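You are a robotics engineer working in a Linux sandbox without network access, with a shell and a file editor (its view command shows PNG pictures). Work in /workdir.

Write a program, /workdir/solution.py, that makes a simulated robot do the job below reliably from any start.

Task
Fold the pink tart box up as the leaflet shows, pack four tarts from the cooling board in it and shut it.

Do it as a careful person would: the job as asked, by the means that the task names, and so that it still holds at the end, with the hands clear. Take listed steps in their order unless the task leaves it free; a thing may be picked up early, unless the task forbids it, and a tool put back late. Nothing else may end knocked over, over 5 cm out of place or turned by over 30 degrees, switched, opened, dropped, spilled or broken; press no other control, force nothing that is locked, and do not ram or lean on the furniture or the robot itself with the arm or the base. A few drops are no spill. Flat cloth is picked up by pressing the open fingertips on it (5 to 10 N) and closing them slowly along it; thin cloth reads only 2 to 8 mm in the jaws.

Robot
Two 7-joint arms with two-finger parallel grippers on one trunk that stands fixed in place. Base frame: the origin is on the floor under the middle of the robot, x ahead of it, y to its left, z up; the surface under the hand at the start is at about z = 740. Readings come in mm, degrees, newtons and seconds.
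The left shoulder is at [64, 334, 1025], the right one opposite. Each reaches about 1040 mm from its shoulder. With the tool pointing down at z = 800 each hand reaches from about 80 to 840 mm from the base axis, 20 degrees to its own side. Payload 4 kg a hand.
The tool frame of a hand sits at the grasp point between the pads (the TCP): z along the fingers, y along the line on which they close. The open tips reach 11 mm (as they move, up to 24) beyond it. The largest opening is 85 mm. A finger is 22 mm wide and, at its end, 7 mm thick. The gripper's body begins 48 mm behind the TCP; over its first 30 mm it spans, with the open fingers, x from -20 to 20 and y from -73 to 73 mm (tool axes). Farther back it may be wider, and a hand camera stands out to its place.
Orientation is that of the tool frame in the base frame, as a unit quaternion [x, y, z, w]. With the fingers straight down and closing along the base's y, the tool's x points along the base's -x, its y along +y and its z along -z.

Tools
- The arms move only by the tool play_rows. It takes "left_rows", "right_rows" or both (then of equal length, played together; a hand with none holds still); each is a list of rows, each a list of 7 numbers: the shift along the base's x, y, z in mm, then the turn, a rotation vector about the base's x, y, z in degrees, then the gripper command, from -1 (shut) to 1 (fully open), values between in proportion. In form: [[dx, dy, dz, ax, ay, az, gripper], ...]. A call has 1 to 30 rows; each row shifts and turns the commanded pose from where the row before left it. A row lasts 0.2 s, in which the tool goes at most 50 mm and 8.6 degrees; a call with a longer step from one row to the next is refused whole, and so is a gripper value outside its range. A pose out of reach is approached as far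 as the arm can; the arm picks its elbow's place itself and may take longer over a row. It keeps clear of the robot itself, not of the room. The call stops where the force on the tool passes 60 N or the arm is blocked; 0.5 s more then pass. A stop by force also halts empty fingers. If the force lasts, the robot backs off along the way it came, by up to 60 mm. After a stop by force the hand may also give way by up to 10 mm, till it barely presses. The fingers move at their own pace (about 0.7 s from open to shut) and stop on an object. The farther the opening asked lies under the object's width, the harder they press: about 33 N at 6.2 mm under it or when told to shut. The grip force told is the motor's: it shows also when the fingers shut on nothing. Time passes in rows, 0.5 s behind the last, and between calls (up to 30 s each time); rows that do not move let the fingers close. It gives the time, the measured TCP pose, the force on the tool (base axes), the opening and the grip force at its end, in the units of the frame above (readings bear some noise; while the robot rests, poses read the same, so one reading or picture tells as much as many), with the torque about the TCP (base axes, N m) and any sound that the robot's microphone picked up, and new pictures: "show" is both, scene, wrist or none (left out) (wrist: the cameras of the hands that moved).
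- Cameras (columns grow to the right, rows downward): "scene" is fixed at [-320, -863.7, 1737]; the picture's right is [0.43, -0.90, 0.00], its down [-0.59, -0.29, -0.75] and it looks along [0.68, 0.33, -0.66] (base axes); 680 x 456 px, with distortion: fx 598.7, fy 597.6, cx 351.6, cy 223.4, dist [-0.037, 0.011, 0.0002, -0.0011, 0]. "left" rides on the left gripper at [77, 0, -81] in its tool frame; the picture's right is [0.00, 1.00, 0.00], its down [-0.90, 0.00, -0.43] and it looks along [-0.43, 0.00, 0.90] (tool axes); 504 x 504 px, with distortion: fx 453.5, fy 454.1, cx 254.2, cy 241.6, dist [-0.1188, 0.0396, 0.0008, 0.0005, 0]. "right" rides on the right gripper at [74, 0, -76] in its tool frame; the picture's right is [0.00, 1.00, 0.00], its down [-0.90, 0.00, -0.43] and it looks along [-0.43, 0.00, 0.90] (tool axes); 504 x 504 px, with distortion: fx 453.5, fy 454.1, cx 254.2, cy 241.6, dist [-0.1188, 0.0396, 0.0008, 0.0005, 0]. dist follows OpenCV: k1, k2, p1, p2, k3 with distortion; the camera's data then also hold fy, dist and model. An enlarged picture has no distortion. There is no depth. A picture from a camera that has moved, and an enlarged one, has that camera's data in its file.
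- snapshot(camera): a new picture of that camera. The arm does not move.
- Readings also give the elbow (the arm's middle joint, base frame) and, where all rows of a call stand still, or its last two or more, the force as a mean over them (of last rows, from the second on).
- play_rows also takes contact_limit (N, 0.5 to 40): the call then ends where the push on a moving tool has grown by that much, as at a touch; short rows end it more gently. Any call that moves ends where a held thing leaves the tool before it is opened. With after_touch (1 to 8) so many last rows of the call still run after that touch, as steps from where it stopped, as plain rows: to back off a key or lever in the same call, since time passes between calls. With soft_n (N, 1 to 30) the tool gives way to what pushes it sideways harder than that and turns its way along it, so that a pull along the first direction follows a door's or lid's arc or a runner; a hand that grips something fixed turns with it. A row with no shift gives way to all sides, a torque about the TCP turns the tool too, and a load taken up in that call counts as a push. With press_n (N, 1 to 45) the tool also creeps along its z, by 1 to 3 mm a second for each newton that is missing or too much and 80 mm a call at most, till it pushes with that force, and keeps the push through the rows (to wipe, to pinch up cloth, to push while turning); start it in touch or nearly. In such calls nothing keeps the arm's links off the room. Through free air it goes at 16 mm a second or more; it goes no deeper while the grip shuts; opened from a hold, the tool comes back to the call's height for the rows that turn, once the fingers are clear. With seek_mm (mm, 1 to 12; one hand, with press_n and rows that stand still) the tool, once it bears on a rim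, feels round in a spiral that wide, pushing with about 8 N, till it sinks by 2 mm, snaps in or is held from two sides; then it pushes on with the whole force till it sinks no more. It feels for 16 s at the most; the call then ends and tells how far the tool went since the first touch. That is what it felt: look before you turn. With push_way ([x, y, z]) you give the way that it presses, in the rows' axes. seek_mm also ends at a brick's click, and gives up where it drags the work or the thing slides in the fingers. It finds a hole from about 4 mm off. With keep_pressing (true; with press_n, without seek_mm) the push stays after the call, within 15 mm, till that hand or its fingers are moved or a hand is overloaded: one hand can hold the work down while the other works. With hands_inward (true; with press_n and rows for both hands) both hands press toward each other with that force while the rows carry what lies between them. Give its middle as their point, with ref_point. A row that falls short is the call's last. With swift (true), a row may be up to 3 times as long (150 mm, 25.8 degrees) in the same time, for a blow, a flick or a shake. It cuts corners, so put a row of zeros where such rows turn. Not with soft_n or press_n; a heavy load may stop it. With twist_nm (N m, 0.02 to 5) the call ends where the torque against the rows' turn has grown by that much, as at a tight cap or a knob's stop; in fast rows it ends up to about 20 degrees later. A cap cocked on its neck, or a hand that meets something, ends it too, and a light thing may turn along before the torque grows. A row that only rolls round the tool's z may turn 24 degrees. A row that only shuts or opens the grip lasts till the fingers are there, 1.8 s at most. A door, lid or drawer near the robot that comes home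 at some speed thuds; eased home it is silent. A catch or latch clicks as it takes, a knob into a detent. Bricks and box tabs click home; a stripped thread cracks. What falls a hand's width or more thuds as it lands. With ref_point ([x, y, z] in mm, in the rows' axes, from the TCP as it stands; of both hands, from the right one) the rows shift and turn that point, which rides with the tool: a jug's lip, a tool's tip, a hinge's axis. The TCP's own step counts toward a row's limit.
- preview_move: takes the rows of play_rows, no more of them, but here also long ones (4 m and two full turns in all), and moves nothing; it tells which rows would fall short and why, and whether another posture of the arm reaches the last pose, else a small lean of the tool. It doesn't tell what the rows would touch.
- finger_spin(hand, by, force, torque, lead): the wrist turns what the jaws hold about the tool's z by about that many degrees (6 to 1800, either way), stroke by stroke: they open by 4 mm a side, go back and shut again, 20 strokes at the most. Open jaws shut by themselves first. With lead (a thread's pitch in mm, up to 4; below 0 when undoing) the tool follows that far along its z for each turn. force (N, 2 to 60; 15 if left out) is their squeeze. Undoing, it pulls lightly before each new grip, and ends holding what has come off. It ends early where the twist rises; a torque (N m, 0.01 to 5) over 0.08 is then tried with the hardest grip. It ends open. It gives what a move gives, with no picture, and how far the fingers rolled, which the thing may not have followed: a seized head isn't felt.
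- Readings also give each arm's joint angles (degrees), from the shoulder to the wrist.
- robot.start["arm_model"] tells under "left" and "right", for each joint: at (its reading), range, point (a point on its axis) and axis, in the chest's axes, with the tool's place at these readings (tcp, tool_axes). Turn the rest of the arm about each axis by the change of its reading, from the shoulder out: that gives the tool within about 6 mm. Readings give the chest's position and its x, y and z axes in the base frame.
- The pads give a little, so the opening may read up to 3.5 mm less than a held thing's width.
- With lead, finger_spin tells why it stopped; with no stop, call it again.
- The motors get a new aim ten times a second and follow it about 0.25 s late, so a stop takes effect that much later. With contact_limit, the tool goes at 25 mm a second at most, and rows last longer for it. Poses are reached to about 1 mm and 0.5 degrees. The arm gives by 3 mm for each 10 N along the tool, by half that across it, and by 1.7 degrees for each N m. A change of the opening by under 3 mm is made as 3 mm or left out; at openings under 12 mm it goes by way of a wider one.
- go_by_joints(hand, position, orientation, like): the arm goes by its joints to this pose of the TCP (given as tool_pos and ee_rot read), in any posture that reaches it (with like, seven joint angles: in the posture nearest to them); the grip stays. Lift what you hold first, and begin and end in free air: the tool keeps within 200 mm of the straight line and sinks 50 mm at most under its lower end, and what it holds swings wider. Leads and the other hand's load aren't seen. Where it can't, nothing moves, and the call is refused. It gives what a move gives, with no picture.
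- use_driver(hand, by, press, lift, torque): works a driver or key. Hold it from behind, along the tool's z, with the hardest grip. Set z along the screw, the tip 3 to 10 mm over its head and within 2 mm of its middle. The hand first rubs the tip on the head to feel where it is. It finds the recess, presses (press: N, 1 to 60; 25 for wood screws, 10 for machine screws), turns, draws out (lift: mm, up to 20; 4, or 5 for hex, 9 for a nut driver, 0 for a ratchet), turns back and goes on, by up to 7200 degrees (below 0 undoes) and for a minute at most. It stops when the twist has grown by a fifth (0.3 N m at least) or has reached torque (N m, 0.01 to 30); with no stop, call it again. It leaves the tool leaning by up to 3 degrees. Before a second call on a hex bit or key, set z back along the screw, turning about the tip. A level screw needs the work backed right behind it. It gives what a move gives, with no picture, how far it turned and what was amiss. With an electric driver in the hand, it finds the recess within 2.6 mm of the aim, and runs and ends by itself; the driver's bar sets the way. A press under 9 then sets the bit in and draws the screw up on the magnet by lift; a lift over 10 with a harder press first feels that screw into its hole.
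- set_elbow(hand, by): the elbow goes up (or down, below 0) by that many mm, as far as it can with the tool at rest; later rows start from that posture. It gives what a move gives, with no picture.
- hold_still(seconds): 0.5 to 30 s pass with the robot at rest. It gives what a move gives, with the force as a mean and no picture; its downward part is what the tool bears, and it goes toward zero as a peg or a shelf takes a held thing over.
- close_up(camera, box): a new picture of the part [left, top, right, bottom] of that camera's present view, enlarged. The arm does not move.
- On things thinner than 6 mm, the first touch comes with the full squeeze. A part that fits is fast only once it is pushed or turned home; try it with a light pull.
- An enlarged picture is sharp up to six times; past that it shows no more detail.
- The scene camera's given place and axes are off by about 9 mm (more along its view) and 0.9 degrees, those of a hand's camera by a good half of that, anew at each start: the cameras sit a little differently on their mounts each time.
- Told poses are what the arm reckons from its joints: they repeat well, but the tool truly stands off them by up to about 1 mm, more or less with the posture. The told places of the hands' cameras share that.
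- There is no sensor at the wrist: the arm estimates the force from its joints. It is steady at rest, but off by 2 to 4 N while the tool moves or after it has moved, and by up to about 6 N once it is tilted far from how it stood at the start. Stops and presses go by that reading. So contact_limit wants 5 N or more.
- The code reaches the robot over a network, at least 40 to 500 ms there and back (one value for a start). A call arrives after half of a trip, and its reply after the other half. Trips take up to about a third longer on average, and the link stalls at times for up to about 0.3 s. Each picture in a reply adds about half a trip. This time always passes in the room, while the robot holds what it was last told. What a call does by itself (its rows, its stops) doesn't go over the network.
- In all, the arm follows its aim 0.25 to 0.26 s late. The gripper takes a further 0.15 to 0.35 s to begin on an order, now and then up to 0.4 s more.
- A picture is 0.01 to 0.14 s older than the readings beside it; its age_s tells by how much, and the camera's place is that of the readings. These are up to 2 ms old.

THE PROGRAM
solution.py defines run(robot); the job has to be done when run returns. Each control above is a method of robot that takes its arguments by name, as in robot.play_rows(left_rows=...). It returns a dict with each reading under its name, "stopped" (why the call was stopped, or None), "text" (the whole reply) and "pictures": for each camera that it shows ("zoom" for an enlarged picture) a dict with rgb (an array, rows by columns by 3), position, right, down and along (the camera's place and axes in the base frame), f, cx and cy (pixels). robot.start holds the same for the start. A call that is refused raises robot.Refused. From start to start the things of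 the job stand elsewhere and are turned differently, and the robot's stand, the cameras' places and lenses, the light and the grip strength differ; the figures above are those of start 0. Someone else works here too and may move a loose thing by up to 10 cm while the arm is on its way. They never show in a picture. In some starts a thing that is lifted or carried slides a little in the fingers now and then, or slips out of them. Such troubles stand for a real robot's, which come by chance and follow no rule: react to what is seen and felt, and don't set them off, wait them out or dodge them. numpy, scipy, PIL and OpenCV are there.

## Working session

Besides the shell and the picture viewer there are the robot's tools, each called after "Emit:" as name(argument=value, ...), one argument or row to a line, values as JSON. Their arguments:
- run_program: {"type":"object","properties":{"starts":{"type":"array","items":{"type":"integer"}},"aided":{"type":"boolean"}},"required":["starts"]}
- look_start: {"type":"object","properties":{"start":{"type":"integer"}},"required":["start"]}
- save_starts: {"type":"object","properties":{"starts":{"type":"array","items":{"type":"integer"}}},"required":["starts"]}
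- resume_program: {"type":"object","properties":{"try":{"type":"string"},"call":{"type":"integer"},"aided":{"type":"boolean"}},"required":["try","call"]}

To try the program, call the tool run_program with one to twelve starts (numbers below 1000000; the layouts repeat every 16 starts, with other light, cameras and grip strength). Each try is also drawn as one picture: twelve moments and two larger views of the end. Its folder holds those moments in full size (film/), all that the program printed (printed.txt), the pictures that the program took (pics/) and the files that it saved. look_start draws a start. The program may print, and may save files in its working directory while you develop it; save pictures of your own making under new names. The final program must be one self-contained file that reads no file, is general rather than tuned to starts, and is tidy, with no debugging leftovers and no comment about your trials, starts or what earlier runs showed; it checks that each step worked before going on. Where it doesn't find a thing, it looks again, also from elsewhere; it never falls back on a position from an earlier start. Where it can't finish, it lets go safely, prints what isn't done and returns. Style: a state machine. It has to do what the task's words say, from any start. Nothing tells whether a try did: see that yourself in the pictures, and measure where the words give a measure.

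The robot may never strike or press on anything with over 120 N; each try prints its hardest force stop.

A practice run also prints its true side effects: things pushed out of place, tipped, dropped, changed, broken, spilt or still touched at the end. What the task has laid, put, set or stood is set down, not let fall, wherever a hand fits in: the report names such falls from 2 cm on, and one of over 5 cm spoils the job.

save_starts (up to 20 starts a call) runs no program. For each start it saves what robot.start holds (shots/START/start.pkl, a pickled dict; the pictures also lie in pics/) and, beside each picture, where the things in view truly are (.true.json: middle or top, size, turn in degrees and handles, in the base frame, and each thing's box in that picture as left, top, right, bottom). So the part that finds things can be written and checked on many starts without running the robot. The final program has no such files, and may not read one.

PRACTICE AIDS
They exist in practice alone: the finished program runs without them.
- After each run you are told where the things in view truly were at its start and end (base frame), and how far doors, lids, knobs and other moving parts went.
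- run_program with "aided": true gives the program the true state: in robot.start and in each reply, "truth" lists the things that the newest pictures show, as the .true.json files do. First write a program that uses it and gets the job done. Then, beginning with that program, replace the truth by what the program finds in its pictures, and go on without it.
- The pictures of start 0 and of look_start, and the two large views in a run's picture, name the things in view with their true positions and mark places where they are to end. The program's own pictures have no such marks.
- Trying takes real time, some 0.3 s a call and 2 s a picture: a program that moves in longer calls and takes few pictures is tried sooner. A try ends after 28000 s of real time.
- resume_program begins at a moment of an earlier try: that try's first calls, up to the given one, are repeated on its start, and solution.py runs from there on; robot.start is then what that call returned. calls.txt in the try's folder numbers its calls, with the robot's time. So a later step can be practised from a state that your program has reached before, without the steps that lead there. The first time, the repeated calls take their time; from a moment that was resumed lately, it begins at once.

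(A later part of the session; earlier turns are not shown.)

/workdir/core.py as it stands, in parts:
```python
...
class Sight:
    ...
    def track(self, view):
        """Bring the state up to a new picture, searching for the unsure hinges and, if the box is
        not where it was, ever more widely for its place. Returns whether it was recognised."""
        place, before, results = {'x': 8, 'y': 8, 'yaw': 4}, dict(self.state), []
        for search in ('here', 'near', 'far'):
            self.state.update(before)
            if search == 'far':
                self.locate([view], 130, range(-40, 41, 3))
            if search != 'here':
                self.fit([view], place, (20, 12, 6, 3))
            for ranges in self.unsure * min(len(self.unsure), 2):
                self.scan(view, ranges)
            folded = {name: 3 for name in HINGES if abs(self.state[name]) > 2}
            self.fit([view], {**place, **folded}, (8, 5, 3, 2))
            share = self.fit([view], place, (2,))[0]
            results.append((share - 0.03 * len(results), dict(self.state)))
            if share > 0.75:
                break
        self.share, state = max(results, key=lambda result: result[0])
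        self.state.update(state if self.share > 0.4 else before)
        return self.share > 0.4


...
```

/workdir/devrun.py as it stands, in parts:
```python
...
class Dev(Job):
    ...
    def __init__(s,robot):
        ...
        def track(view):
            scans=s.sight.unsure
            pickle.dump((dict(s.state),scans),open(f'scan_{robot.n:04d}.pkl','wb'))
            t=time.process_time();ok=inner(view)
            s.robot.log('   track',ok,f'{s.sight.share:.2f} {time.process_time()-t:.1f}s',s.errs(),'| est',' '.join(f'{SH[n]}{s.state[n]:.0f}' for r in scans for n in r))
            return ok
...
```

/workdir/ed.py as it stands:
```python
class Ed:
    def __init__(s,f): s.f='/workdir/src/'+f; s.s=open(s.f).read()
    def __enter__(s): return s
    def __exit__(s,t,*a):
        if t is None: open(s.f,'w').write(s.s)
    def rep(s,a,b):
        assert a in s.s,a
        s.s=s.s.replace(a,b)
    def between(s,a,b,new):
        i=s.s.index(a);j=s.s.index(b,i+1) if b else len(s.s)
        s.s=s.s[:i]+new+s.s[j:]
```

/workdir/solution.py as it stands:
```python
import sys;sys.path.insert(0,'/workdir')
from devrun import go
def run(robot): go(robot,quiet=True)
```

```bash
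cd /workdir && python - <<'EOF'
from ed import Ed
with Ed('b_sight.py') as e:
    e.rep("""        self.share, state = max(results, key=lambda result: result[0])
        self.state.update(state if self.share > 0.4 else before)
        return self.share > 0.4""","""        share, state = max(results, key=lambda result: result[0])
        self.state.update(state if share > 0.4 else before)
        return share > 0.4""")
EOF
sed -i "s/f'{s.sight.share:.2f} {time.process_time()-t:.1f}s'/f'{time.process_time()-t:.1f}s'/" devrun.py
python -c "import dv"; cp core.py solution.py; python -m pyflakes solution.py 2>&1 | head; awk 'length>110' solution.py | wc -l; awk '{ if (length>m) m=length } END {print m}' solution.py; sed -n '/def place_tart/,/def shut_lid/p' solution.py
```

```text
python3.13: No module named pyflakes
6
114
    def place_tart(self):
        arm, box, slot = self.carrier, self.box, self.slot
        here = arm.pose(box)
        top = here.position + here.axes @ self.in_hand
        lean = 45 if slot[0] * slot[1] > 0 else bearing(-slot)
        axes = turn(UP * wrap(lean + 180 - bearing(here.axes[:, 0]))) @ here.axes
        shares = np.linspace(0, 1, 200)
        line = top + shares[:, None] * (slot - top)
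        gate = line[np.argmax(np.abs(line[:, :2]).max(1) < 118)]
        spin = turn_vector(axes @ here.axes.T)
        self.carry(Pose(box.to_base((*gate[:2], LOW_CARRY)), box.axes @ turn(spin / 2) @ here.axes))
        self.check_load(arm)
        self.carry(Pose(box.to_base((*gate[:2], HIGH_CARRY)), box.axes @ turn(spin / 2) @ here.axes),
                   Pose(box.to_base((*slot[:2], HIGH_CARRY)), box.axes @ axes))
        self.check_load(arm)
        if arm.touches(BASE, self.holding_at(box.to_base(slot + UP * 25), box.axes @ axes), 6):
            raise Failure('the tart met something on its way into the box')
        self.set_down(box.to_base(slot), box.axes @ axes)
        return 'check_box'

    def shut_lid(self):
```

Emit:
run_program(
  starts=[208,209,210,211,212,213,214,215,216,217,218,219],
)

```text
start 208: the program ran to its end; ended at 1102 s after 525 calls; force stops 0; side effects: none; picture: runs/087_start208/film.png
truly, at the start (base frame, mm): pink tart box middle [563.0, -427.0, 741.0], turned 131.0 degrees; tart middle [901.0, -257.0, 759.0], turned 77.0 degrees; pink tart box inside top [562.0, -428.0, 743.0], turned 131.0 degrees; tart middle [795.0, -129.0, 759.0], turned 151.0 degrees; tart middle [848.0, -193.0, 759.0], turned 114.0 degrees; tart middle [955.0, -320.0, 759.0], turned 40.0 degrees; pink tart box right side middle [499.0, -353.0, 741.0], turned to 0.0 degrees (shut 90.0, open 0.0); pink tart box right back ear middle [421.0, -420.0, 741.0], turned to 0.0 degrees (shut 90.0, open 0.0); pink tart box back wall middle [485.0, -494.0, 741.0], turned to -0.0 degrees (shut 90.0, open 0.0); pink tart box right front ear middle [578.0, -284.0, 741.0], turned to -0.0 degrees (shut 90.0, open 0.0); pink tart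 box right lid wing middle [351.0, -494.0, 741.0], turned to 0.0 degrees (shut 90.0, open 0.0); pink tart box front wall middle [641.0, -359.0, 741.0], turned to -0.0 degrees (shut 90.0, open 0.0); pink tart box lid middle [411.0, -559.0, 741.0], turned to 0.0 degrees (shut 90.0, open 0.0); pink tart box left side middle [627.0, -501.0, 741.0], turned to 0.0 degrees (shut 90.0, open 0.0); juice cup middle [647.0, 180.0, 758.0], turned -45.0 degrees; pink tart box left back ear middle [550.0, -568.0, 741.0], turned to 0.0 degrees (shut 90.0, open 0.0)
truly, at the end (base frame, mm): pink tart box middle [532.0, -378.0, 741.0], turned 135.0 degrees; pink tart box inside top [531.0, -379.0, 743.0], turned 135.0 degrees; pink tart box right side middle [479.0, -323.0, 763.0], turned to 90.2 degrees (shut 90.0, open 0.0); pink tart box right lid wing middle [480.0, -331.0, 767.0], turned to 95.4 degrees (shut 90.0, open 0.0); pink tart box wall top middle [588.0, -323.0, 785.0], turned to 82.8 degrees (shut 90.0, open 0.0); pink tart box right back ear middle [440.0, -396.0, 763.0], turned to 89.4 degrees (shut 90.0, open 0.0); pink tart box lid flap middle [582.0, -329.0, 765.0], turned to 85.9 degrees (shut 90.0, open 0.0); pink tart box inner wall middle [586.0, -325.0, 764.0], turned to 96.1 degrees (shut 90.0, open 0.0); pink tart box front wall middle [591.0, -320.0, 763.0], turned to 89.4 degrees (shut 90.0, open 0.0); pink tart box lid middle [527.0, -383.0, 783.0], turned to 93.6 degrees (shut 90.0, open 0.0); pink tart box back wall middle [474.0, -436.0, 763.0], turned to 87.1 degrees (shut 90.0, open 0.0); pink tart box left back ear middle [513.0, -470.0, 763.0], turned to 89.3 degrees (shut 90.0, open 0.0); crate end middle [322.0, -767.0, 810.0], turned -135.0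 degrees; pink tart box left lid wing middle [579.0, -431.0, 767.0], turned to 96.1 degrees (shut 90.0, open 0.0); crate end middle [296.0, -793.0, 810.0], turned -135.0 degrees; pink tart box left side middle [586.0, -432.0, 763.0], turned to 89.9 degrees (shut 90.0, open 0.0)
truly, parts that move: pink tart box right side turns from 90 (shut) to 0 (open) degrees: 0 at the start, 0 to 156.2 on the way, 90.2 at the end; pink tart box right back ear turns from 90 (shut) to 0 (open) degrees: 0 at the start, -64 to 155.7 on the way, 89.4 at the end; pink tart box back wall turns from 90 (shut) to 0 (open) degrees: -0 at the start, -0 to 90.6 on the way, 87.1 at the end; pink tart box right front ear turns from 90 (shut) to 0 (open) degrees: -0 at the start, -64 to 141.2 on the way, 89.5 at the end; pink tart box right lid wing turns from 90 (shut) to 0 (open) degrees: 0 at the start, 0 to 161.3 on the way, 95.4 at the end; pink tart box front wall turns from 90 (shut) to 0 (open) degrees: -0 at the start, -0 to 90.7 on the way, 89.4 at the end; pink tart box lid turns from 90 (shut) to 0 (open) degrees: 0 at the start, -2.5 to 93.6 on the way, 93.6 at the end; pink tart box left side turns from 90 (shut) to 0 (open) degrees: 0 at the start, -0.1 to 157.5 on the way, 89.9 at the end

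start 209: the program ran to its end; ended at 880 s after 516 calls; force stops 0; side effects: none; picture: runs/087_start209/film.png
truly, at the start (base frame, mm): pink tart box middle [614.0, -383.0, 741.0], turned 117.0 degrees; tart middle [832.0, -213.0, 759.0], turned 148.0 degrees; pink tart box inside top [612.0, -384.0, 743.0], turned 117.0 degrees; tart middle [912.0, -236.0, 759.0], turned 111.0 degrees; tart middle [752.0, -190.0, 759.0], turned -175.0 degrees; tart middle [992.0, -259.0, 759.0], turned 74.0 degrees; pink tart box left lid wing middle [474.0, -555.0, 741.0], turned to 0.0 degrees (shut 90.0, open 0.0); pink tart box left back ear middle [568.0, -517.0, 741.0], turned to 0.0 degrees (shut 90.0, open 0.0); pink tart box lid middle [435.0, -476.0, 741.0], turned to 0.0 degrees (shut 90.0, open 0.0); pink tart box back wall middle [522.0, -430.0, 741.0], turned to -0.0 degrees (shut 90.0, open 0.0); pink tart box lid flap middle [352.0, -519.0, 741.0], turned to 0.0 degrees (shut 90.0, open 0.0); pink tart box left side middle [659.0, -470.0, 741.0], turned to 0.0 degrees (shut 90.0, open 0.0); pink tart box right lid wing middle [392.0, -398.0, 741.0], turned to 0.0 degrees (shut 90.0, open 0.0); tart box leaflet middle [682.0, -784.0, 873.0], turned -131.0 degrees; pink tart box right back ear middle [478.0, -343.0, 741.0], turned to 0.0 degrees (shut 90.0, open 0.0); crate end middle [322.0, -767.0, 810.0], turned -135.0 degrees
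truly, at the end (base frame, mm): pink tart box middle [575.0, -336.0, 741.0], turned 134.0 degrees; pink tart box inside top [574.0, -337.0, 743.0], turned 134.0 degrees; pink tart box right side middle [522.0, -281.0, 763.0], turned to 90.2 degrees (shut 90.0, open 0.0); pink tart box right lid wing middle [523.0, -288.0, 767.0], turned to 94.7 degrees (shut 90.0, open 0.0); pink tart box wall top middle [631.0, -281.0, 785.0], turned to 82.2 degrees (shut 90.0, open 0.0); pink tart box right back ear middle [482.0, -353.0, 763.0], turned to 89.4 degrees (shut 90.0, open 0.0); pink tart box lid flap middle [625.0, -287.0, 766.0], turned to 86.1 degrees (shut 90.0, open 0.0); pink tart box inner wall middle [629.0, -283.0, 764.0], turned to 96.7 degrees (shut 90.0, open 0.0); pink tart box front wall middle [634.0, -279.0, 763.0], turned to 89.4 degrees (shut 90.0, open 0.0); pink tart box lid middle [570.0, -341.0, 784.0], turned to 93.4 degrees (shut 90.0, open 0.0); pink tart box back wall middle [516.0, -393.0, 763.0], turned to 87.1 degrees (shut 90.0, open 0.0); pink tart box left back ear middle [555.0, -428.0, 763.0], turned to 89.3 degrees (shut 90.0, open 0.0); pink tart box left lid wing middle [621.0, -389.0, 767.0], turned to 96.5 degrees (shut 90.0, open 0.0); pink tart box left side middle [628.0, -390.0, 763.0], turned to 89.9 degrees (shut 90.0, open 0.0); crate end middle [322.0, -767.0, 810.0], turned -135.0 degrees; crate end middle [296.0, -793.0, 810.0], turned -135.0 degrees
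truly, parts that move: pink tart box left lid wing turns from 90 (shut) to 0 (open) degrees: 0 at the start, 0 to 163.9 on the way, 96.5 at the end; pink tart box left back ear turns from 90 (shut) to 0 (open) degrees: 0 at the start, -68.1 to 158.6 on the way, 89.3 at the end; pink tart box lid turns from 90 (shut) to 0 (open) degrees: 0 at the start, -2.4 to 93.4 on the way, 93.4 at the end; pink tart box back wall turns from 90 (shut) to 0 (open) degrees: -0 at the start, -0 to 90.6 on the way, 87.1 at the end; pink tart box lid flap turns from 90 (shut) to 0 (open) degrees: 0 at the start, 0 to 109.5 on the way, 86.1 at the end; pink tart box left side turns from 90 (shut) to 0 (open) degrees: 0 at the start, -0.1 to 157.5 on the way, 89.9 at the end; pink tart box right lid wing turns from 90 (shut) to 0 (open) degrees: 0 at the start, 0 to 161.1 on the way, 94.7 at the end; pink tart box right back ear turns from 90 (shut) to 0 (open) degrees: 0 at the start, -61.9 to 155.7 on the way, 89.4 at the end

start 210: the program ran to its end; ended at 1326 s after 634 calls; force stops 0; side effects: none; picture: runs/087_start210/film.png
truly, at the start (base frame, mm): pink tart box middle [645.0, 78.0, 741.0], turned -175.0 degrees; tart middle [762.0, 302.0, 759.0], turned 126.0 degrees; pink tart box inside top [646.0, 76.0, 743.0], turned -175.0 degrees; tart middle [679.0, 304.0, 759.0], turned 163.0 degrees; tart middle [596.0, 305.0, 759.0], turned -160.0 degrees; tart middle [845.0, 301.0, 759.0], turned 89.0 degrees; spindle cap middle [450.0, 590.0, 748.0], turned 0.0 degrees; juice strainer middle [370.0, 585.0, 753.0], turned 0.0 degrees; pink tart box right back ear middle [557.0, -33.0, 741.0], turned to 0.0 degrees (shut 90.0, open 0.0);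 pink tart box right side middle [548.0, 69.0, 741.0], turned to 0.0 degrees (shut 90.0, open 0.0); cooling board middle [720.0, 303.0, 745.0], turned 89.0 degrees; press spindle middle [370.0, 700.0, 782.0], turned 0.0 degrees; pink tart box inner wall middle [632.0, 230.0, 741.0], turned to 0.0 degrees (shut 90.0, open 0.0); pink tart box right lid wing middle [576.0, -134.0, 741.0], turned to 0.0 degrees (shut 90.0, open 0.0); spindle holder middle [370.0, 700.0, 762.0], turned 0.0 degrees; pink tart box right front ear middle [539.0, 174.0, 741.0], turned to -0.0 degrees (shut 90.0, open 0.0)
truly, at the end (base frame, mm): pink tart box middle [595.0, 32.0, 741.0], turned -180.0 degrees; pink tart box inside top [595.0, 31.0, 743.0], turned -180.0 degrees; pink tart box right side middle [518.0, 32.0, 763.0], turned to 90.2 degrees (shut 90.0, open 0.0); pink tart box right lid wing middle [524.0, 28.0, 768.0], turned to 94.2 degrees (shut 90.0, open 0.0); pink tart box wall top middle [595.0, 111.0, 785.0], turned to 81.2 degrees (shut 90.0, open 0.0); pink tart box right back ear middle [543.0, -46.0, 763.0], turned to 89.4 degrees (shut 90.0, open 0.0); pink tart box lid flap middle [595.0, 102.0, 767.0], turned to 86.4 degrees (shut 90.0, open 0.0); pink tart box inner wall middle [595.0, 107.0, 764.0], turned to 97.7 degrees (shut 90.0, open 0.0); pink tart box front wall middle [595.0, 114.0, 763.0], turned to 89.4 degrees (shut 90.0, open 0.0); pink tart box lid middle [595.0, 25.0, 784.0], turned to 93.1 degrees (shut 90.0, open 0.0); crate end middle [720.0, -314.0, 810.0], turned -90.0 degrees; pink tart box back wall middle [595.0, -50.0, 763.0], turned to 87.1 degrees (shut 90.0, open 0.0); crate end middle [720.0, -352.0, 810.0], turned -90.0 degrees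; cross divider middle [720.0, -390.0, 781.0], turned -90.0 degrees; pink tart box left lid wing middle [665.0, 28.0, 768.0], turned to 95.0 degrees (shut 90.0, open 0.0); pink tart box left side middle [672.0, 32.0, 763.0], turned to 89.1 degrees (shut 90.0, open 0.0)
truly, parts that move: pink tart box right back ear turns from 90 (shut) to 0 (open) degrees: 0 at the start, -65.8 to 155.6 on the way, 89.4 at the end; pink tart box right side turns from 90 (shut) to 0 (open) degrees: 0 at the start, -0.1 to 156.9 on the way, 90.2 at the end; pink tart box inner wall turns from 90 (shut) to 0 (open) degrees: 0 at the start, 0 to 109.3 on the way, 97.7 at the end; pink tart box right lid wing turns from 90 (shut) to 0 (open) degrees: 0 at the start, 0 to 158.9 on the way, 94.2 at the end; pink tart box right front ear turns from 90 (shut) to 0 (open) degrees: -0 at the start, -65.8 to 143.4 on the way, 89.6 at the end; pink tart box back wall turns from 90 (shut) to 0 (open) degrees: -0 at the start, -0 to 90.6 on the way, 87.1 at the end; pink tart box lid turns from 90 (shut) to 0 (open) degrees: 0 at the start, -2.4 to 93.1 on the way, 93.1 at the end; pink tart box left back ear turns from 90 (shut) to 0 (open) degrees: 0 at the start, -32.1 to 158.6 on the way, 89.5 at the end
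pick_tart: the tart is not in the fingers

start 211: the program ran to its end; ended at 1209 s after 553 calls; force stops 0; side effects: none; picture: runs/087_start211/film.png
truly, at the start (base frame, mm): pink tart box middle [595.0, -510.0, 741.0], turned 122.0 degrees; tart middle [779.0, -236.0, 759.0], turned -121.0 degrees; pink tart box inside top [594.0, -511.0, 743.0], turned 122.0 degrees; tart middle [748.0, -159.0, 759.0], turned -158.0 degrees; tart middle [843.0, -389.0, 759.0], turned -47.0 degrees; tart middle [811.0, -312.0, 759.0], turned -84.0 degrees; pink tart box right back ear middle [456.0, -481.0, 741.0], turned to 0.0 degrees (shut 90.0, open 0.0); pink tart box right lid wing middle [375.0, -543.0, 741.0], turned to 0.0 degrees (shut 90.0, open 0.0); pink tart box back wall middle [507.0, -565.0, 741.0], turned to -0.0 degrees (shut 90.0, open 0.0); pink tart box lid middle [424.0, -617.0, 741.0], turned to 0.0 degrees (shut 90.0, open 0.0); pink tart box right side middle [543.0, -427.0, 741.0], turned to 0.0 degrees (shut 90.0, open 0.0); pink tart box lid flap middle [345.0, -666.0, 741.0], turned to 0.0 degrees (shut 90.0, open 0.0); crate end middle [287.0, -731.0, 810.0], turned -135.0 degrees; pink tart box left lid wing middle [468.0, -693.0, 741.0], turned to 0.0 degrees (shut 90.0, open 0.0); pink tart box left back ear middle [560.0, -648.0, 741.0], turned to 0.0 degrees (shut 90.0, open 0.0); crate end middle [260.0, -758.0, 810.0], turned -135.0 degrees
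truly, at the end (base frame, mm): pink tart box middle [526.0, -311.0, 741.0], turned 135.0 degrees; pink tart box inside top [525.0, -312.0, 743.0], turned 135.0 degrees; pink tart box right side middle [472.0, -257.0, 763.0], turned to 90.2 degrees (shut 90.0, open 0.0); pink tart box right lid wing middle [473.0, -264.0, 768.0], turned to 94.4 degrees (shut 90.0, open 0.0); pink tart box wall top middle [582.0, -256.0, 785.0], turned to 81.6 degrees (shut 90.0, open 0.0); pink tart box lid flap middle [576.0, -261.0, 767.0], turned to 86.5 degrees (shut 90.0, open 0.0); pink tart box right back ear middle [434.0, -330.0, 763.0], turned to 89.4 degrees (shut 90.0, open 0.0); pink tart box inner wall middle [579.0, -258.0, 764.0], turned to 97.3 degrees (shut 90.0, open 0.0); pink tart box front wall middle [584.0, -253.0, 763.0], turned to 89.4 degrees (shut 90.0, open 0.0); pink tart box lid middle [521.0, -316.0, 784.0], turned to 92.9 degrees (shut 90.0, open 0.0); pink tart box back wall middle [467.0, -369.0, 763.0], turned to 87.1 degrees (shut 90.0, open 0.0); pink tart box left back ear middle [507.0, -403.0, 763.0], turned to 89.3 degrees (shut 90.0, open 0.0); pink tart box left side middle [580.0, -365.0, 763.0], turned to 89.8 degrees (shut 90.0, open 0.0); crate end middle [287.0, -731.0, 810.0], turned -135.0 degrees; crate end middle [260.0, -758.0, 810.0], turned -135.0 degrees; cross divider middle [233.0, -785.0, 781.0], turned -135.0 degrees
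truly, parts that move: pink tart box right back ear turns from 90 (shut) to 0 (open) degrees: 0 at the start, -61.6 to 156.3 on the way, 89.4 at the end; pink tart box right lid wing turns from 90 (shut) to 0 (open) degrees: 0 at the start, 0 to 159.1 on the way, 94.4 at the end; pink tart box back wall turns from 90 (shut) to 0 (open) degrees: -0 at the start, -0.1 to 90.6 on the way, 87.1 at the end; pink tart box lid turns from 90 (shut) to 0 (open) degrees: 0 at the start, -2.5 to 92.9 on the way, 92.9 at the end; pink tart box right side turns from 90 (shut) to 0 (open) degrees: 0 at the start, 0 to 155.3 on the way, 90.2 at the end; pink tart box lid flap turns from 90 (shut) to 0 (open) degrees: 0 at the start, 0 to 113.6 on the way, 86.5 at the end; pink tart box left lid wing turns from 90 (shut) to 0 (open) degrees: 0 at the start, 0 to 163.2 on the way, 96.3 at the end; pink tart box left back ear turns from 90 (shut) to 0 (open) degrees: 0 at the start, -66.1 to 157.5 on the way, 89.3 at the end

start 212: the program ran to its end; ended at 976 s after 536 calls; force stops 0; side effects: none; picture: runs/087_start212/film.png
truly, at the start (base frame, mm): pink tart box middle [597.0, -400.0, 741.0], turned 146.0 degrees; tart middle [779.0, -252.0, 759.0], turned -81.0 degrees; pink tart box inside top [596.0, -401.0, 743.0], turned 146.0 degrees; tart middle [815.0, -327.0, 759.0], turned -44.0 degrees; tart middle [743.0, -177.0, 759.0], turned -118.0 degrees; tart middle [707.0, -102.0, 759.0], turned -155.0 degrees; pink tart box lid middle [484.0, -566.0, 741.0], turned to 0.0 degrees (shut 90.0, open 0.0); pink tart box left lid wing middle [556.0, -618.0, 741.0], turned to 0.0 degrees (shut 90.0, open 0.0); pink tart box lid flap middle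 [431.0, -643.0, 741.0], turned to 0.0 degrees (shut 90.0, open 0.0); pink tart box back wall middle [539.0, -485.0, 741.0], turned to -0.0 degrees (shut 90.0, open 0.0); pink tart box right lid wing middle [409.0, -519.0, 741.0], turned to 0.0 degrees (shut 90.0, open 0.0); pink tart box left back ear middle [621.0, -540.0, 741.0], turned to 0.0 degrees (shut 90.0, open 0.0); pink tart box right back ear middle [459.0, -430.0, 741.0], turned to 0.0 degrees (shut 90.0, open 0.0); tart box leaflet middle [754.0, -706.0, 873.0], turned -119.0 degrees; crate end middle [287.0, -731.0, 810.0], turned -135.0 degrees; pink tart box left side middle [679.0, -455.0, 741.0], turned to 0.0 degrees (shut 90.0, open 0.0)
truly, at the end (base frame, mm): pink tart box inside top [522.0, -318.0, 743.0], turned 134.0 degrees; pink tart box right side middle [470.0, -262.0, 763.0], turned to 90.3 degrees (shut 90.0, open 0.0); pink tart box right lid wing middle [470.0, -269.0, 767.0], turned to 94.3 degrees (shut 90.0, open 0.0); pink tart box wall top middle [579.0, -262.0, 785.0], turned to 83.2 degrees (shut 90.0, open 0.0); pink tart box right back ear middle [430.0, -334.0, 763.0], turned to 89.4 degrees (shut 90.0, open 0.0); pink tart box lid flap middle [573.0, -268.0, 766.0], turned to 86.1 degrees (shut 90.0, open 0.0); pink tart box inner wall middle [577.0, -265.0, 764.0], turned to 95.8 degrees (shut 90.0, open 0.0); pink tart box front wall middle [582.0, -260.0, 763.0], turned to 89.4 degrees (shut 90.0, open 0.0); pink tart box lid middle [518.0, -322.0, 784.0], turned to 93.4 degrees (shut 90.0, open 0.0); pink tart box back wall middle [463.0, -374.0, 763.0], turned to 87.1 degrees (shut 90.0, open 0.0); pink tart box left back ear middle [503.0, -409.0, 763.0], turned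 to 89.3 degrees (shut 90.0, open 0.0); pink tart box left lid wing middle [568.0, -370.0, 767.0], turned to 95.7 degrees (shut 90.0, open 0.0); crate end middle [287.0, -731.0, 810.0], turned -135.0 degrees; pink tart box left side middle [576.0, -372.0, 763.0], turned to 89.9 degrees (shut 90.0, open 0.0); crate end middle [260.0, -758.0, 810.0], turned -135.0 degrees; cooling board middle [761.0, -215.0, 745.0], turned -155.0 degrees
truly, parts that move: pink tart box lid turns from 90 (shut) to 0 (open) degrees: 0 at the start, -2.5 to 93.4 on the way, 93.4 at the end; pink tart box left lid wing turns from 90 (shut) to 0 (open) degrees: 0 at the start, 0 to 163.4 on the way, 95.7 at the end; pink tart box lid flap turns from 90 (shut) to 0 (open) degrees: 0 at the start, 0 to 108.8 on the way, 86.1 at the end; pink tart box back wall turns from 90 (shut) to 0 (open) degrees: -0 at the start, -0 to 90.6 on the way, 87.1 at the end; pink tart box right lid wing turns from 90 (shut) to 0 (open) degrees: 0 at the start, 0 to 161.8 on the way, 94.3 at the end; pink tart box left back ear turns from 90 (shut) to 0 (open) degrees: 0 at the start, -68.5 to 159.3 on the way, 89.3 at the end; pink tart box right back ear turns from 90 (shut) to 0 (open) degrees: 0 at the start, -67 to 155.9 on the way, 89.4 at the end; pink tart box left side turns from 90 (shut) to 0 (open) degrees: 0 at the start, -0.1 to 157.7 on the way, 89.9 at the end

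start 213: the program ran to its end; ended at 1051 s after 582 calls; force stops 0; side effects: none; picture: runs/087_start213/film.png
truly, at the start (base frame, mm): pink tart box middle [600.0, -334.0, 741.0], turned 124.0 degrees; tart middle [875.0, -315.0, 759.0], turned 29.0 degrees; pink tart box inside top [599.0, -335.0, 743.0], turned 124.0 degrees; tart middle [834.0, -242.0, 759.0], turned 66.0 degrees; tart middle [794.0, -170.0, 759.0], turned 103.0 degrees; tart middle [753.0, -98.0, 759.0], turned 140.0 degrees; pink tart box back wall middle [514.0, -392.0, 741.0], turned to -0.0 degrees (shut 90.0, open 0.0); pink tart box lid middle [433.0, -447.0, 741.0], turned to 0.0 degrees (shut 90.0, open 0.0); pink tart box left back ear middle [570.0, -473.0, 741.0], turned to 0.0 degrees (shut 90.0, open 0.0); pink tart box left lid wing middle [480.0, -522.0, 741.0], turned to 0.0 degrees (shut 90.0, open 0.0); pink tart box right back ear middle [460.0, -311.0, 741.0], turned to 0.0 degrees (shut 90.0, open 0.0); pink tart box right lid wing middle [381.0, -375.0, 741.0], turned to 0.0 degrees (shut 90.0, open 0.0); pink tart box left side middle [655.0, -416.0, 741.0], turned to 0.0 degrees (shut 90.0, open 0.0); pink tart box lid flap middle [356.0, -499.0, 741.0], turned to 0.0 degrees (shut 90.0, open 0.0); pink tart box right side middle [545.0, -253.0, 741.0], turned to 0.0 degrees (shut 90.0, open 0.0); tart box leaflet middle [741.0, -587.0, 873.0], turned -142.0 degrees
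truly, at the end (base frame, mm): pink tart box middle [563.0, -278.0, 741.0], turned 135.0 degrees; pink tart box inside top [562.0, -279.0, 743.0], turned 135.0 degrees; pink tart box right side middle [509.0, -224.0, 763.0], turned to 90.1 degrees (shut 90.0, open 0.0); pink tart box right lid wing middle [510.0, -231.0, 767.0], turned to 94.1 degrees (shut 90.0, open 0.0); pink tart box wall top middle [619.0, -222.0, 785.0], turned to 81.7 degrees (shut 90.0, open 0.0); pink tart box lid flap middle [613.0, -228.0, 766.0], turned to 86.0 degrees (shut 90.0, open 0.0); pink tart box inner wall middle [616.0, -225.0, 764.0], turned to 97.3 degrees (shut 90.0, open 0.0); pink tart box front wall middle [621.0, -220.0, 763.0], turned to 89.4 degrees (shut 90.0, open 0.0); pink tart box lid middle [558.0, -283.0, 784.0], turned to 93.5 degrees (shut 90.0, open 0.0); pink tart box back wall middle [505.0, -336.0, 763.0], turned to 87.1 degrees (shut 90.0, open 0.0); pink tart box left back ear middle [545.0, -370.0, 763.0], turned to 89.3 degrees (shut 90.0, open 0.0); pink tart box left lid wing middle [610.0, -330.0, 767.0], turned to 96.1 degrees (shut 90.0, open 0.0); crate end middle [322.0, -696.0, 810.0], turned -135.0 degrees; pink tart box left side middle [618.0, -332.0, 763.0], turned to 89.8 degrees (shut 90.0, open 0.0); crate end middle [296.0, -723.0, 810.0], turned -135.0 degrees; cross divider middle [269.0, -750.0, 781.0], turned -135.0 degrees
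truly, parts that move: pink tart box back wall turns from 90 (shut) to 0 (open) degrees: -0 at the start, -0 to 90.6 on the way, 87.1 at the end; pink tart box lid turns from 90 (shut) to 0 (open) degrees: 0 at the start, -2.4 to 93.5 on the way, 93.5 at the end; pink tart box left back ear turns from 90 (shut) to 0 (open) degrees: 0 at the start, -61 to 158.4 on the way, 89.3 at the end; pink tart box left lid wing turns from 90 (shut) to 0 (open) degrees: 0 at the start, 0 to 164.4 on the way, 96.1 at the end; pink tart box right back ear turns from 90 (shut) to 0 (open) degrees: 0 at the start, -61.7 to 156.6 on the way, 89.3 at the end; pink tart box right lid wing turns from 90 (shut) to 0 (open) degrees: 0 at the start, 0 to 159.3 on the way, 94.1 at the end; pink tart box left side turns from 90 (shut) to 0 (open) degrees: 0 at the start, -0.1 to 155.2 on the way, 89.8 at the end; pink tart box lid flap turns from 90 (shut) to 0 (open) degrees: 0 at the start, 0 to 106.5 on the way, 86 at the end
place_tart: the tart is not in the fingers

start 214: the program ran to its end; ended at 992 s after 510 calls; force stops 0; side effects: none; picture: runs/087_start214/film.png
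truly, at the start (base frame, mm): pink tart box middle [612.0, -343.0, 741.0], turned 134.0 degrees; tart middle [917.0, -282.0, 759.0], turned -81.0 degrees; pink tart box inside top [610.0, -344.0, 743.0], turned 134.0 degrees; tart middle [882.0, -207.0, 759.0], turned -118.0 degrees; tart middle [953.0, -357.0, 759.0], turned -44.0 degrees; tart middle [846.0, -132.0, 759.0], turned -155.0 degrees; pink tart box back wall middle [537.0, -415.0, 741.0], turned to -0.0 degrees (shut 90.0, open 0.0); pink tart box lid middle [467.0, -483.0, 741.0], turned to 0.0 degrees (shut 90.0, open 0.0); pink tart box right back ear middle [470.0, -344.0, 741.0], turned to 0.0 degrees (shut 90.0, open 0.0); pink tart box right lid wing middle [403.0, -421.0, 741.0], turned to 0.0 degrees (shut 90.0, open 0.0); pink tart box left back ear middle [606.0, -484.0, 741.0], turned to 0.0 degrees (shut 90.0, open 0.0); pink tart box left lid wing middle [526.0, -548.0, 741.0], turned to 0.0 degrees (shut 90.0, open 0.0); pink tart box right side middle [543.0, -272.0, 741.0], turned to 0.0 degrees (shut 90.0, open 0.0); pink tart box lid flap middle [399.0, -547.0, 741.0], turned to 0.0 degrees (shut 90.0, open 0.0); pink tart box left side middle [680.0, -413.0, 741.0], turned to 0.0 degrees (shut 90.0, open 0.0); pink tart box right front ear middle [619.0, -199.0, 741.0], turned to -0.0 degrees (shut 90.0, open 0.0)
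truly, at the end (base frame, mm): pink tart box middle [596.0, -316.0, 741.0], turned 135.0 degrees; pink tart box inside top [595.0, -317.0, 743.0], turned 135.0 degrees; pink tart box right side middle [542.0, -261.0, 763.0], turned to 90.1 degrees (shut 90.0, open 0.0); pink tart box right lid wing middle [543.0, -268.0, 768.0], turned to 93.7 degrees (shut 90.0, open 0.0); pink tart box wall top middle [652.0, -260.0, 785.0], turned to 82.1 degrees (shut 90.0, open 0.0); pink tart box right back ear middle [503.0, -334.0, 763.0], turned to 89.3 degrees (shut 90.0, open 0.0); pink tart box lid flap middle [646.0, -266.0, 768.0], turned to 86.7 degrees (shut 90.0, open 0.0); pink tart box inner wall middle [649.0, -263.0, 764.0], turned to 96.9 degrees (shut 90.0, open 0.0); pink tart box front wall middle [654.0, -258.0, 763.0], turned to 89.4 degrees (shut 90.0, open 0.0); pink tart box lid middle [591.0, -321.0, 785.0], turned to 92.7 degrees (shut 90.0, open 0.0); pink tart box back wall middle [537.0, -374.0, 763.0], turned to 87.0 degrees (shut 90.0, open 0.0); pink tart box left back ear middle [577.0, -408.0, 763.0], turned to 89.3 degrees (shut 90.0, open 0.0); crate end middle [393.0, -696.0, 810.0], turned -135.0 degrees; crate end middle [366.0, -723.0, 810.0], turned -135.0 degrees; pink tart box left lid wing middle [642.0, -369.0, 769.0], turned to 95.8 degrees (shut 90.0, open 0.0); pink tart box left side middle [650.0, -370.0, 763.0], turned to 89.8 degrees (shut 90.0, open 0.0)
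truly, parts that move: pink tart box back wall turns from 90 (shut) to 0 (open) degrees: -0 at the start, -0 to 90.6 on the way, 87 at the end; pink tart box lid turns from 90 (shut) to 0 (open) degrees: 0 at the start, -2.4 to 92.7 on the way, 92.7 at the end; pink tart box right back ear turns from 90 (shut) to 0 (open) degrees: 0 at the start, -58 to 156.5 on the way, 89.3 at the end; pink tart box right lid wing turns from 90 (shut) to 0 (open) degrees: 0 at the start, 0 to 158.7 on the way, 93.7 at the end; pink tart box left back ear turns from 90 (shut) to 0 (open) degrees: 0 at the start, -64.1 to 157.5 on the way, 89.3 at the end; pink tart box left lid wing turns from 90 (shut) to 0 (open) degrees: 0 at the start, 0 to 162.4 on the way, 95.8 at the end; pink tart box right side turns from 90 (shut) to 0 (open) degrees: 0 at the start, 0 to 154.4 on the way, 90.1 at the end; pink tart box lid flap turns from 90 (shut) to 0 (open) degrees: 0 at the start, 0 to 106.7 on the way, 86.7 at the end

start 215: the program ran to its end; ended at 971 s after 560 calls; force stops 0; side effects: none; picture: runs/087_start215/film.png
truly, at the start (base frame, mm): pink tart box middle [636.0, -464.0, 741.0], turned 134.0 degrees; tart middle [897.0, -195.0, 759.0], turned 99.0 degrees; pink tart box inside top [635.0, -465.0, 743.0], turned 134.0 degrees; tart middle [733.0, -220.0, 759.0], turned 173.0 degrees; tart middle [815.0, -207.0, 759.0], turned 136.0 degrees; tart middle [651.0, -232.0, 759.0], turned -150.0 degrees; pink tart box lid middle [491.0, -604.0, 741.0], turned to 0.0 degrees (shut 90.0, open 0.0); pink tart box right lid wing middle [427.0, -542.0, 741.0], turned to 0.0 degrees (shut 90.0, open 0.0); pink tart box back wall middle [561.0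, -536.0, 741.0], turned to -0.0 degrees (shut 90.0, open 0.0); pink tart box right back ear middle [494.0, -465.0, 741.0], turned to 0.0 degrees (shut 90.0, open 0.0); pink tart box left lid wing middle [550.0, -669.0, 741.0], turned to 0.0 degrees (shut 90.0, open 0.0); pink tart box lid flap middle [423.0, -668.0, 741.0], turned to 0.0 degrees (shut 90.0, open 0.0); pink tart box left back ear middle [630.0, -606.0, 741.0], turned to 0.0 degrees (shut 90.0, open 0.0); pink tart box right side middle [568.0, -393.0, 741.0], turned to 0.0 degrees (shut 90.0, open 0.0); crate end middle [322.0, -767.0, 810.0], turned -135.0 degrees; pink tart box left side middle [704.0, -535.0, 741.0], turned to 0.0 degrees (shut 90.0, open 0.0)
truly, at the end (base frame, mm): pink tart box middle [497.0, -415.0, 741.0], turned 134.0 degrees; pink tart box inside top [496.0, -416.0, 743.0], turned 134.0 degrees; pink tart box right side middle [444.0, -360.0, 763.0], turned to 90.4 degrees (shut 90.0, open 0.0); pink tart box right lid wing middle [445.0, -367.0, 769.0], turned to 93.8 degrees (shut 90.0, open 0.0); pink tart box wall top middle [553.0, -360.0, 785.0], turned to 82.1 degrees (shut 90.0, open 0.0); pink tart box right back ear middle [404.0, -432.0, 763.0], turned to 89.4 degrees (shut 90.0, open 0.0); pink tart box lid flap middle [547.0, -366.0, 768.0], turned to 86.8 degrees (shut 90.0, open 0.0); pink tart box inner wall middle [551.0, -363.0, 764.0], turned to 96.8 degrees (shut 90.0, open 0.0); pink tart box lid middle [492.0, -420.0, 785.0], turned to 92.6 degrees (shut 90.0, open 0.0); pink tart box front wall middle [556.0, -358.0, 763.0], turned to 89.4 degrees (shut 90.0, open 0.0); pink tart box back wall middle [437.0, -472.0, 763.0], turned to 87.0 degrees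 (shut 90.0, open 0.0); crate end middle [322.0, -767.0, 810.0], turned -135.0 degrees; pink tart box left back ear middle [476.0, -507.0, 763.0], turned to 89.4 degrees (shut 90.0, open 0.0); crate end middle [296.0, -793.0, 810.0], turned -135.0 degrees; pink tart box left lid wing middle [543.0, -469.0, 769.0], turned to 94.6 degrees (shut 90.0, open 0.0); cross divider middle [269.0, -820.0, 781.0], turned -135.0 degrees
truly, parts that move: pink tart box lid turns from 90 (shut) to 0 (open) degrees: 0 at the start, -2.3 to 92.6 on the way, 92.6 at the end; pink tart box right lid wing turns from 90 (shut) to 0 (open) degrees: 0 at the start, 0 to 159.9 on the way, 93.8 at the end; pink tart box back wall turns from 90 (shut) to 0 (open) degrees: -0 at the start, -0.1 to 90.6 on the way, 87 at the end; pink tart box right back ear turns from 90 (shut) to 0 (open) degrees: 0 at the start, -56.8 to 155.8 on the way, 89.4 at the end; pink tart box left lid wing turns from 90 (shut) to 0 (open) degrees: 0 at the start, 0 to 160.9 on the way, 94.6 at the end; pink tart box lid flap turns from 90 (shut) to 0 (open) degrees: 0 at the start, 0 to 109.9 on the way, 86.8 at the end; pink tart box left back ear turns from 90 (shut) to 0 (open) degrees: 0 at the start, -64 to 160.5 on the way, 89.4 at the end; pink tart box right side turns from 90 (shut) to 0 (open) degrees: 0 at the start, 0 to 153.9 on the way, 90.4 at the end

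start 216: the program ran to its end; ended at 978 s after 550 calls; force stops 0; side effects: none; picture: runs/087_start216/film.png
truly, at the start (base frame, mm): pink tart box middle [576.0, -472.0, 741.0], turned 136.0 degrees; tart middle [826.0, -357.0, 759.0], turned 78.0 degrees; pink tart box inside top [574.0, -474.0, 743.0], turned 136.0 degrees; tart middle [881.0, -419.0, 759.0], turned 41.0 degrees; tart middle [772.0, -294.0, 759.0], turned 115.0 degrees; tart middle [717.0, -232.0, 759.0], turned 152.0 degrees; pink tart box lid middle [436.0, -617.0, 741.0], turned to 0.0 degrees (shut 90.0, open 0.0); pink tart box right lid wing middle [370.0, -558.0, 741.0], turned to 0.0 degrees (shut 90.0, open 0.0); crate end middle [287.0, -731.0, 810.0], turned -135.0 degrees; pink tart box back wall middle [504.0, -547.0, 741.0], turned to -0.0 degrees (shut 90.0, open 0.0); pink tart box right back ear middle [434.0, -478.0, 741.0], turned to 0.0 degrees (shut 90.0, open 0.0); pink tart box lid flap middle [371.0, -685.0, 741.0], turned to 0.0 degrees (shut 90.0, open 0.0); pink tart box left lid wing middle [498.0, -681.0, 741.0], turned to 0.0 degrees (shut 90.0, open 0.0); crate end middle [260.0, -758.0, 810.0], turned -135.0 degrees; pink tart box left back ear middle [575.0, -614.0, 741.0], turned to 0.0 degrees (shut 90.0, open 0.0); pink tart box right side middle [505.0, -404.0, 741.0], turned to 0.0 degrees (shut 90.0, open 0.0)
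truly, at the end (base frame, mm): pink tart box middle [512.0, -329.0, 741.0], turned 135.0 degrees; pink tart box inside top [511.0, -330.0, 743.0], turned 135.0 degrees; pink tart box right side middle [458.0, -275.0, 763.0], turned to 89.7 degrees (shut 90.0, open 0.0); pink tart box right lid wing middle [459.0, -282.0, 768.0], turned to 92.7 degrees (shut 90.0, open 0.0); pink tart box wall top middle [567.0, -273.0, 785.0], turned to 80.8 degrees (shut 90.0, open 0.0); pink tart box right back ear middle [420.0, -348.0, 763.0], turned to 89.3 degrees (shut 90.0, open 0.0); pink tart box lid flap middle [562.0, -279.0, 767.0], turned to 86.3 degrees (shut 90.0, open 0.0); pink tart box inner wall middle [565.0, -276.0, 764.0], turned to 98.1 degrees (shut 90.0, open 0.0); pink tart box front wall middle [570.0, -271.0, 763.0], turned to 89.4 degrees (shut 90.0, open 0.0); pink tart box lid middle [507.0, -334.0, 784.0], turned to 93.1 degrees (shut 90.0, open 0.0); pink tart box back wall middle [454.0, -388.0, 763.0], turned to 87.1 degrees (shut 90.0, open 0.0); pink tart box left back ear middle [493.0, -421.0, 763.0], turned to 89.3 degrees (shut 90.0, open 0.0); crate end middle [287.0, -731.0, 810.0], turned -135.0 degrees; pink tart box left lid wing middle [559.0, -382.0, 768.0], turned to 95.1 degrees (shut 90.0, open 0.0); pink tart box left side middle [566.0, -383.0, 763.0], turned to 89.8 degrees (shut 90.0, open 0.0); crate end middle [260.0, -758.0, 810.0], turned -135.0 degrees
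truly, parts that move: pink tart box lid turns from 90 (shut) to 0 (open) degrees: 0 at the start, -2.5 to 93.1 on the way, 93.1 at the end; pink tart box right lid wing turns from 90 (shut) to 0 (open) degrees: 0 at the start, 0 to 159.5 on the way, 92.7 at the end; pink tart box back wall turns from 90 (shut) to 0 (open) degrees: -0 at the start, -0 to 90.6 on the way, 87.1 at the end; pink tart box right back ear turns from 90 (shut) to 0 (open) degrees: 0 at the start, -60 to 155.7 on the way, 89.3 at the end; pink tart box lid flap turns from 90 (shut) to 0 (open) degrees: 0 at the start, 0 to 109 on the way, 86.3 at the end; pink tart box left lid wing turns from 90 (shut) to 0 (open) degrees: 0 at the start, 0 to 161.5 on the way, 95.1 at the end; pink tart box left back ear turns from 90 (shut) to 0 (open) degrees: 0 at the start, -66.9 to 158.7 on the way, 89.3 at the end; pink tart box right side turns from 90 (shut) to 0 (open) degrees: 0 at the start, 0 to 154.7 on the way, 89.7 at the end

start 217: the program ran to its end; ended at 1033 s after 550 calls; force stops 0; side effects: none; picture: runs/087_start217/film.png
truly, at the start (base frame, mm): pink tart box middle [602.0, -534.0, 741.0], turned 83.0 degrees; tart middle [844.0, -305.0, 759.0], turned -88.0 degrees; pink tart box inside top [601.0, -534.0, 743.0], turned 83.0 degrees; tart middle [792.0, -147.0, 759.0], turned -162.0 degrees; tart middle [818.0, -226.0, 759.0], turned -125.0 degrees; tart middle [870.0, -383.0, 759.0], turned -51.0 degrees; pink tart box left back ear middle [488.0, -619.0, 741.0], turned to 0.0 degrees (shut 90.0, open 0.0); pink tart box back wall middle [500.0, -521.0, 741.0], turned to -0.0 degrees (shut 90.0, open 0.0); pink tart box left lid wing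 middle [389.0, -597.0, 741.0], turned to 0.0 degrees (shut 90.0, open 0.0); pink tart box lid middle [403.0, -509.0, 741.0], turned to 0.0 degrees (shut 90.0, open 0.0); pink tart box left side middle [590.0, -632.0, 741.0], turned to 0.0 degrees (shut 90.0, open 0.0); pink tart box right back ear middle [513.0, -424.0, 741.0], turned to 0.0 degrees (shut 90.0, open 0.0); pink tart box right lid wing middle [411.0, -421.0, 741.0], turned to 0.0 degrees (shut 90.0, open 0.0); crate end middle [322.0, -767.0, 810.0], turned -135.0 degrees; pink tart box lid flap middle [310.0, -498.0, 741.0], turned to 0.0 degrees (shut 90.0, open 0.0); pink tart box right side middle [615.0, -437.0, 741.0], turned to 0.0 degrees (shut 90.0, open 0.0)
truly, at the end (base frame, mm): pink tart box middle [562.0, -345.0, 741.0], turned 136.0 degrees; pink tart box inside top [561.0, -346.0, 743.0], turned 136.0 degrees; pink tart box right side middle [507.0, -292.0, 763.0], turned to 90.0 degrees (shut 90.0, open 0.0); pink tart box right lid wing middle [508.0, -299.0, 768.0], turned to 93.9 degrees (shut 90.0, open 0.0); pink tart box wall top middle [616.0, -288.0, 785.0], turned to 82.7 degrees (shut 90.0, open 0.0); pink tart box lid flap middle [610.0, -294.0, 767.0], turned to 86.3 degrees (shut 90.0, open 0.0); pink tart box inner wall middle [614.0, -291.0, 764.0], turned to 96.3 degrees (shut 90.0, open 0.0); pink tart box front wall middle [618.0, -286.0, 763.0], turned to 89.4 degrees (shut 90.0, open 0.0); pink tart box right back ear middle [470.0, -366.0, 763.0], turned to 89.3 degrees (shut 90.0, open 0.0); pink tart box lid middle [557.0, -350.0, 784.0], turned to 93.2 degrees (shut 90.0, open 0.0); pink tart box back wall middle [505.0, -405.0, 763.0], turned to 87.1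 degrees (shut 90.0, open 0.0); pink tart box left back ear middle [545.0, -438.0, 763.0], turned to 89.3 degrees (shut 90.0, open 0.0); pink tart box left lid wing middle [610.0, -397.0, 768.0], turned to 95.8 degrees (shut 90.0, open 0.0); pink tart box left side middle [617.0, -398.0, 763.0], turned to 89.8 degrees (shut 90.0, open 0.0); crate end middle [322.0, -767.0, 810.0], turned -135.0 degrees; crate end middle [296.0, -793.0, 810.0], turned -135.0 degrees
truly, parts that move: pink tart box left back ear turns from 90 (shut) to 0 (open) degrees: 0 at the start, -64.4 to 157.1 on the way, 89.3 at the end; pink tart box back wall turns from 90 (shut) to 0 (open) degrees: -0 at the start, -0.1 to 90.6 on the way, 87.1 at the end; pink tart box left lid wing turns from 90 (shut) to 0 (open) degrees: 0 at the start, 0 to 163.4 on the way, 95.8 at the end; pink tart box lid turns from 90 (shut) to 0 (open) degrees: 0 at the start, -2.4 to 93.2 on the way, 93.2 at the end; pink tart box left side turns from 90 (shut) to 0 (open) degrees: 0 at the start, -0.1 to 156.3 on the way, 89.8 at the end; pink tart box right back ear turns from 90 (shut) to 0 (open) degrees: 0 at the start, -62 to 153.3 on the way, 89.3 at the end; pink tart box right lid wing turns from 90 (shut) to 0 (open) degrees: 0 at the start, -0.3 to 159.1 on the way, 93.9 at the end; pink tart box lid flap turns from 90 (shut) to 0 (open) degrees: 0 at the start, 0 to 108.5 on the way, 86.3 at the end

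start 218: the program ran to its end; ended at 1037 s after 602 calls; force stops 0; side effects: none; picture: runs/087_start218/film.png
truly, at the start (base frame, mm): pink tart box middle [564.0, -453.0, 741.0], turned 141.0 degrees; tart middle [765.0, -262.0, 759.0], turned 71.0 degrees; pink tart box inside top [563.0, -454.0, 743.0], turned 141.0 degrees; tart middle [719.0, -193.0, 759.0], turned 108.0 degrees; tart middle [674.0, -124.0, 759.0], turned 145.0 degrees; tart middle [811.0, -331.0, 759.0], turned 34.0 degrees; pink tart box lid middle [438.0, -610.0, 741.0], turned to 0.0 degrees (shut 90.0, open 0.0); pink tart box back wall middle [499.0, -533.0, 741.0], turned to -0.0 degrees (shut 90.0, open 0.0); pink tart box left lid wing middle [505.0, -667.0, 741.0], turned to 0.0 degrees (shut 90.0, open 0.0); pink tart box right lid wing middle [367.0, -556.0, 741.0], turned to 0.0 degrees (shut 90.0, open 0.0); crate end middle [287.0, -731.0, 810.0], turned -135.0 degrees; pink tart box lid flap middle [379.0, -682.0, 741.0], turned to 0.0 degrees (shut 90.0, open 0.0); pink tart box left back ear middle [576.0, -594.0, 741.0], turned to 0.0 degrees (shut 90.0, open 0.0); pink tart box right back ear middle [424.0, -471.0, 741.0], turned to 0.0 degrees (shut 90.0, open 0.0); crate end middle [260.0, -758.0, 810.0], turned -135.0 degrees; pink tart box left side middle [641.0, -514.0, 741.0], turned to 0.0 degrees (shut 90.0, open 0.0)
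truly, at the end (base frame, mm): pink tart box inside top [527.0, -310.0, 743.0], turned 135.0 degrees; pink tart box right side middle [474.0, -254.0, 763.0], turned to 90.1 degrees (shut 90.0, open 0.0); pink tart box right lid wing middle [474.0, -261.0, 767.0], turned to 92.7 degrees (shut 90.0, open 0.0); pink tart box wall top middle [583.0, -253.0, 785.0], turned to 82.3 degrees (shut 90.0, open 0.0); pink tart box lid flap middle [578.0, -259.0, 765.0], turned to 85.9 degrees (shut 90.0, open 0.0); pink tart box inner wall middle [581.0, -255.0, 764.0], turned to 96.6 degrees (shut 90.0, open 0.0); pink tart box front wall middle [586.0, -250.0, 763.0], turned to 89.4 degrees (shut 90.0, open 0.0); pink tart box lid middle [523.0, -313.0, 783.0], turned to 93.6 degrees (shut 90.0, open 0.0); pink tart box back wall middle [470.0, -367.0, 763.0], turned to 87.1 degrees (shut 90.0, open 0.0); pink tart box left back ear middle [510.0, -401.0, 763.0], turned to 89.3 degrees (shut 90.0, open 0.0); pink tart box left lid wing middle [575.0, -361.0, 767.0], turned to 95.7 degrees (shut 90.0, open 0.0); pink tart box left side middle [582.0, -362.0, 763.0], turned to 89.5 degrees (shut 90.0, open 0.0); crate end middle [287.0, -731.0, 810.0], turned -135.0 degrees; crate end middle [260.0, -758.0, 810.0], turned -135.0 degrees; cooling board middle [742.0, -227.0, 745.0], turned 34.0 degrees; cross divider middle [233.0, -785.0, 781.0], turned -135.0 degrees
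truly, parts that move: pink tart box lid turns from 90 (shut) to 0 (open) degrees: 0 at the start, -2.5 to 93.6 on the way, 93.6 at the end; pink tart box back wall turns from 90 (shut) to 0 (open) degrees: -0 at the start, -0 to 90.6 on the way, 87.1 at the end; pink tart box left lid wing turns from 90 (shut) to 0 (open) degrees: 0 at the start, 0 to 162.7 on the way, 95.7 at the end; pink tart box right lid wing turns from 90 (shut) to 0 (open) degrees: 0 at the start, 0 to 159.8 on the way, 92.7 at the end; pink tart box lid flap turns from 90 (shut) to 0 (open) degrees: 0 at the start, 0 to 108.7 on the way, 85.9 at the end; pink tart box left back ear turns from 90 (shut) to 0 (open) degrees: 0 at the start, -67.7 to 158.4 on the way, 89.3 at the end; pink tart box right back ear turns from 90 (shut) to 0 (open) degrees: 0 at the start, -62.3 to 155.7 on the way, 89.3 at the end; pink tart box left side turns from 90 (shut) to 0 (open) degrees: 0 at the start, -0.1 to 157.2 on the way, 89.5 at the end

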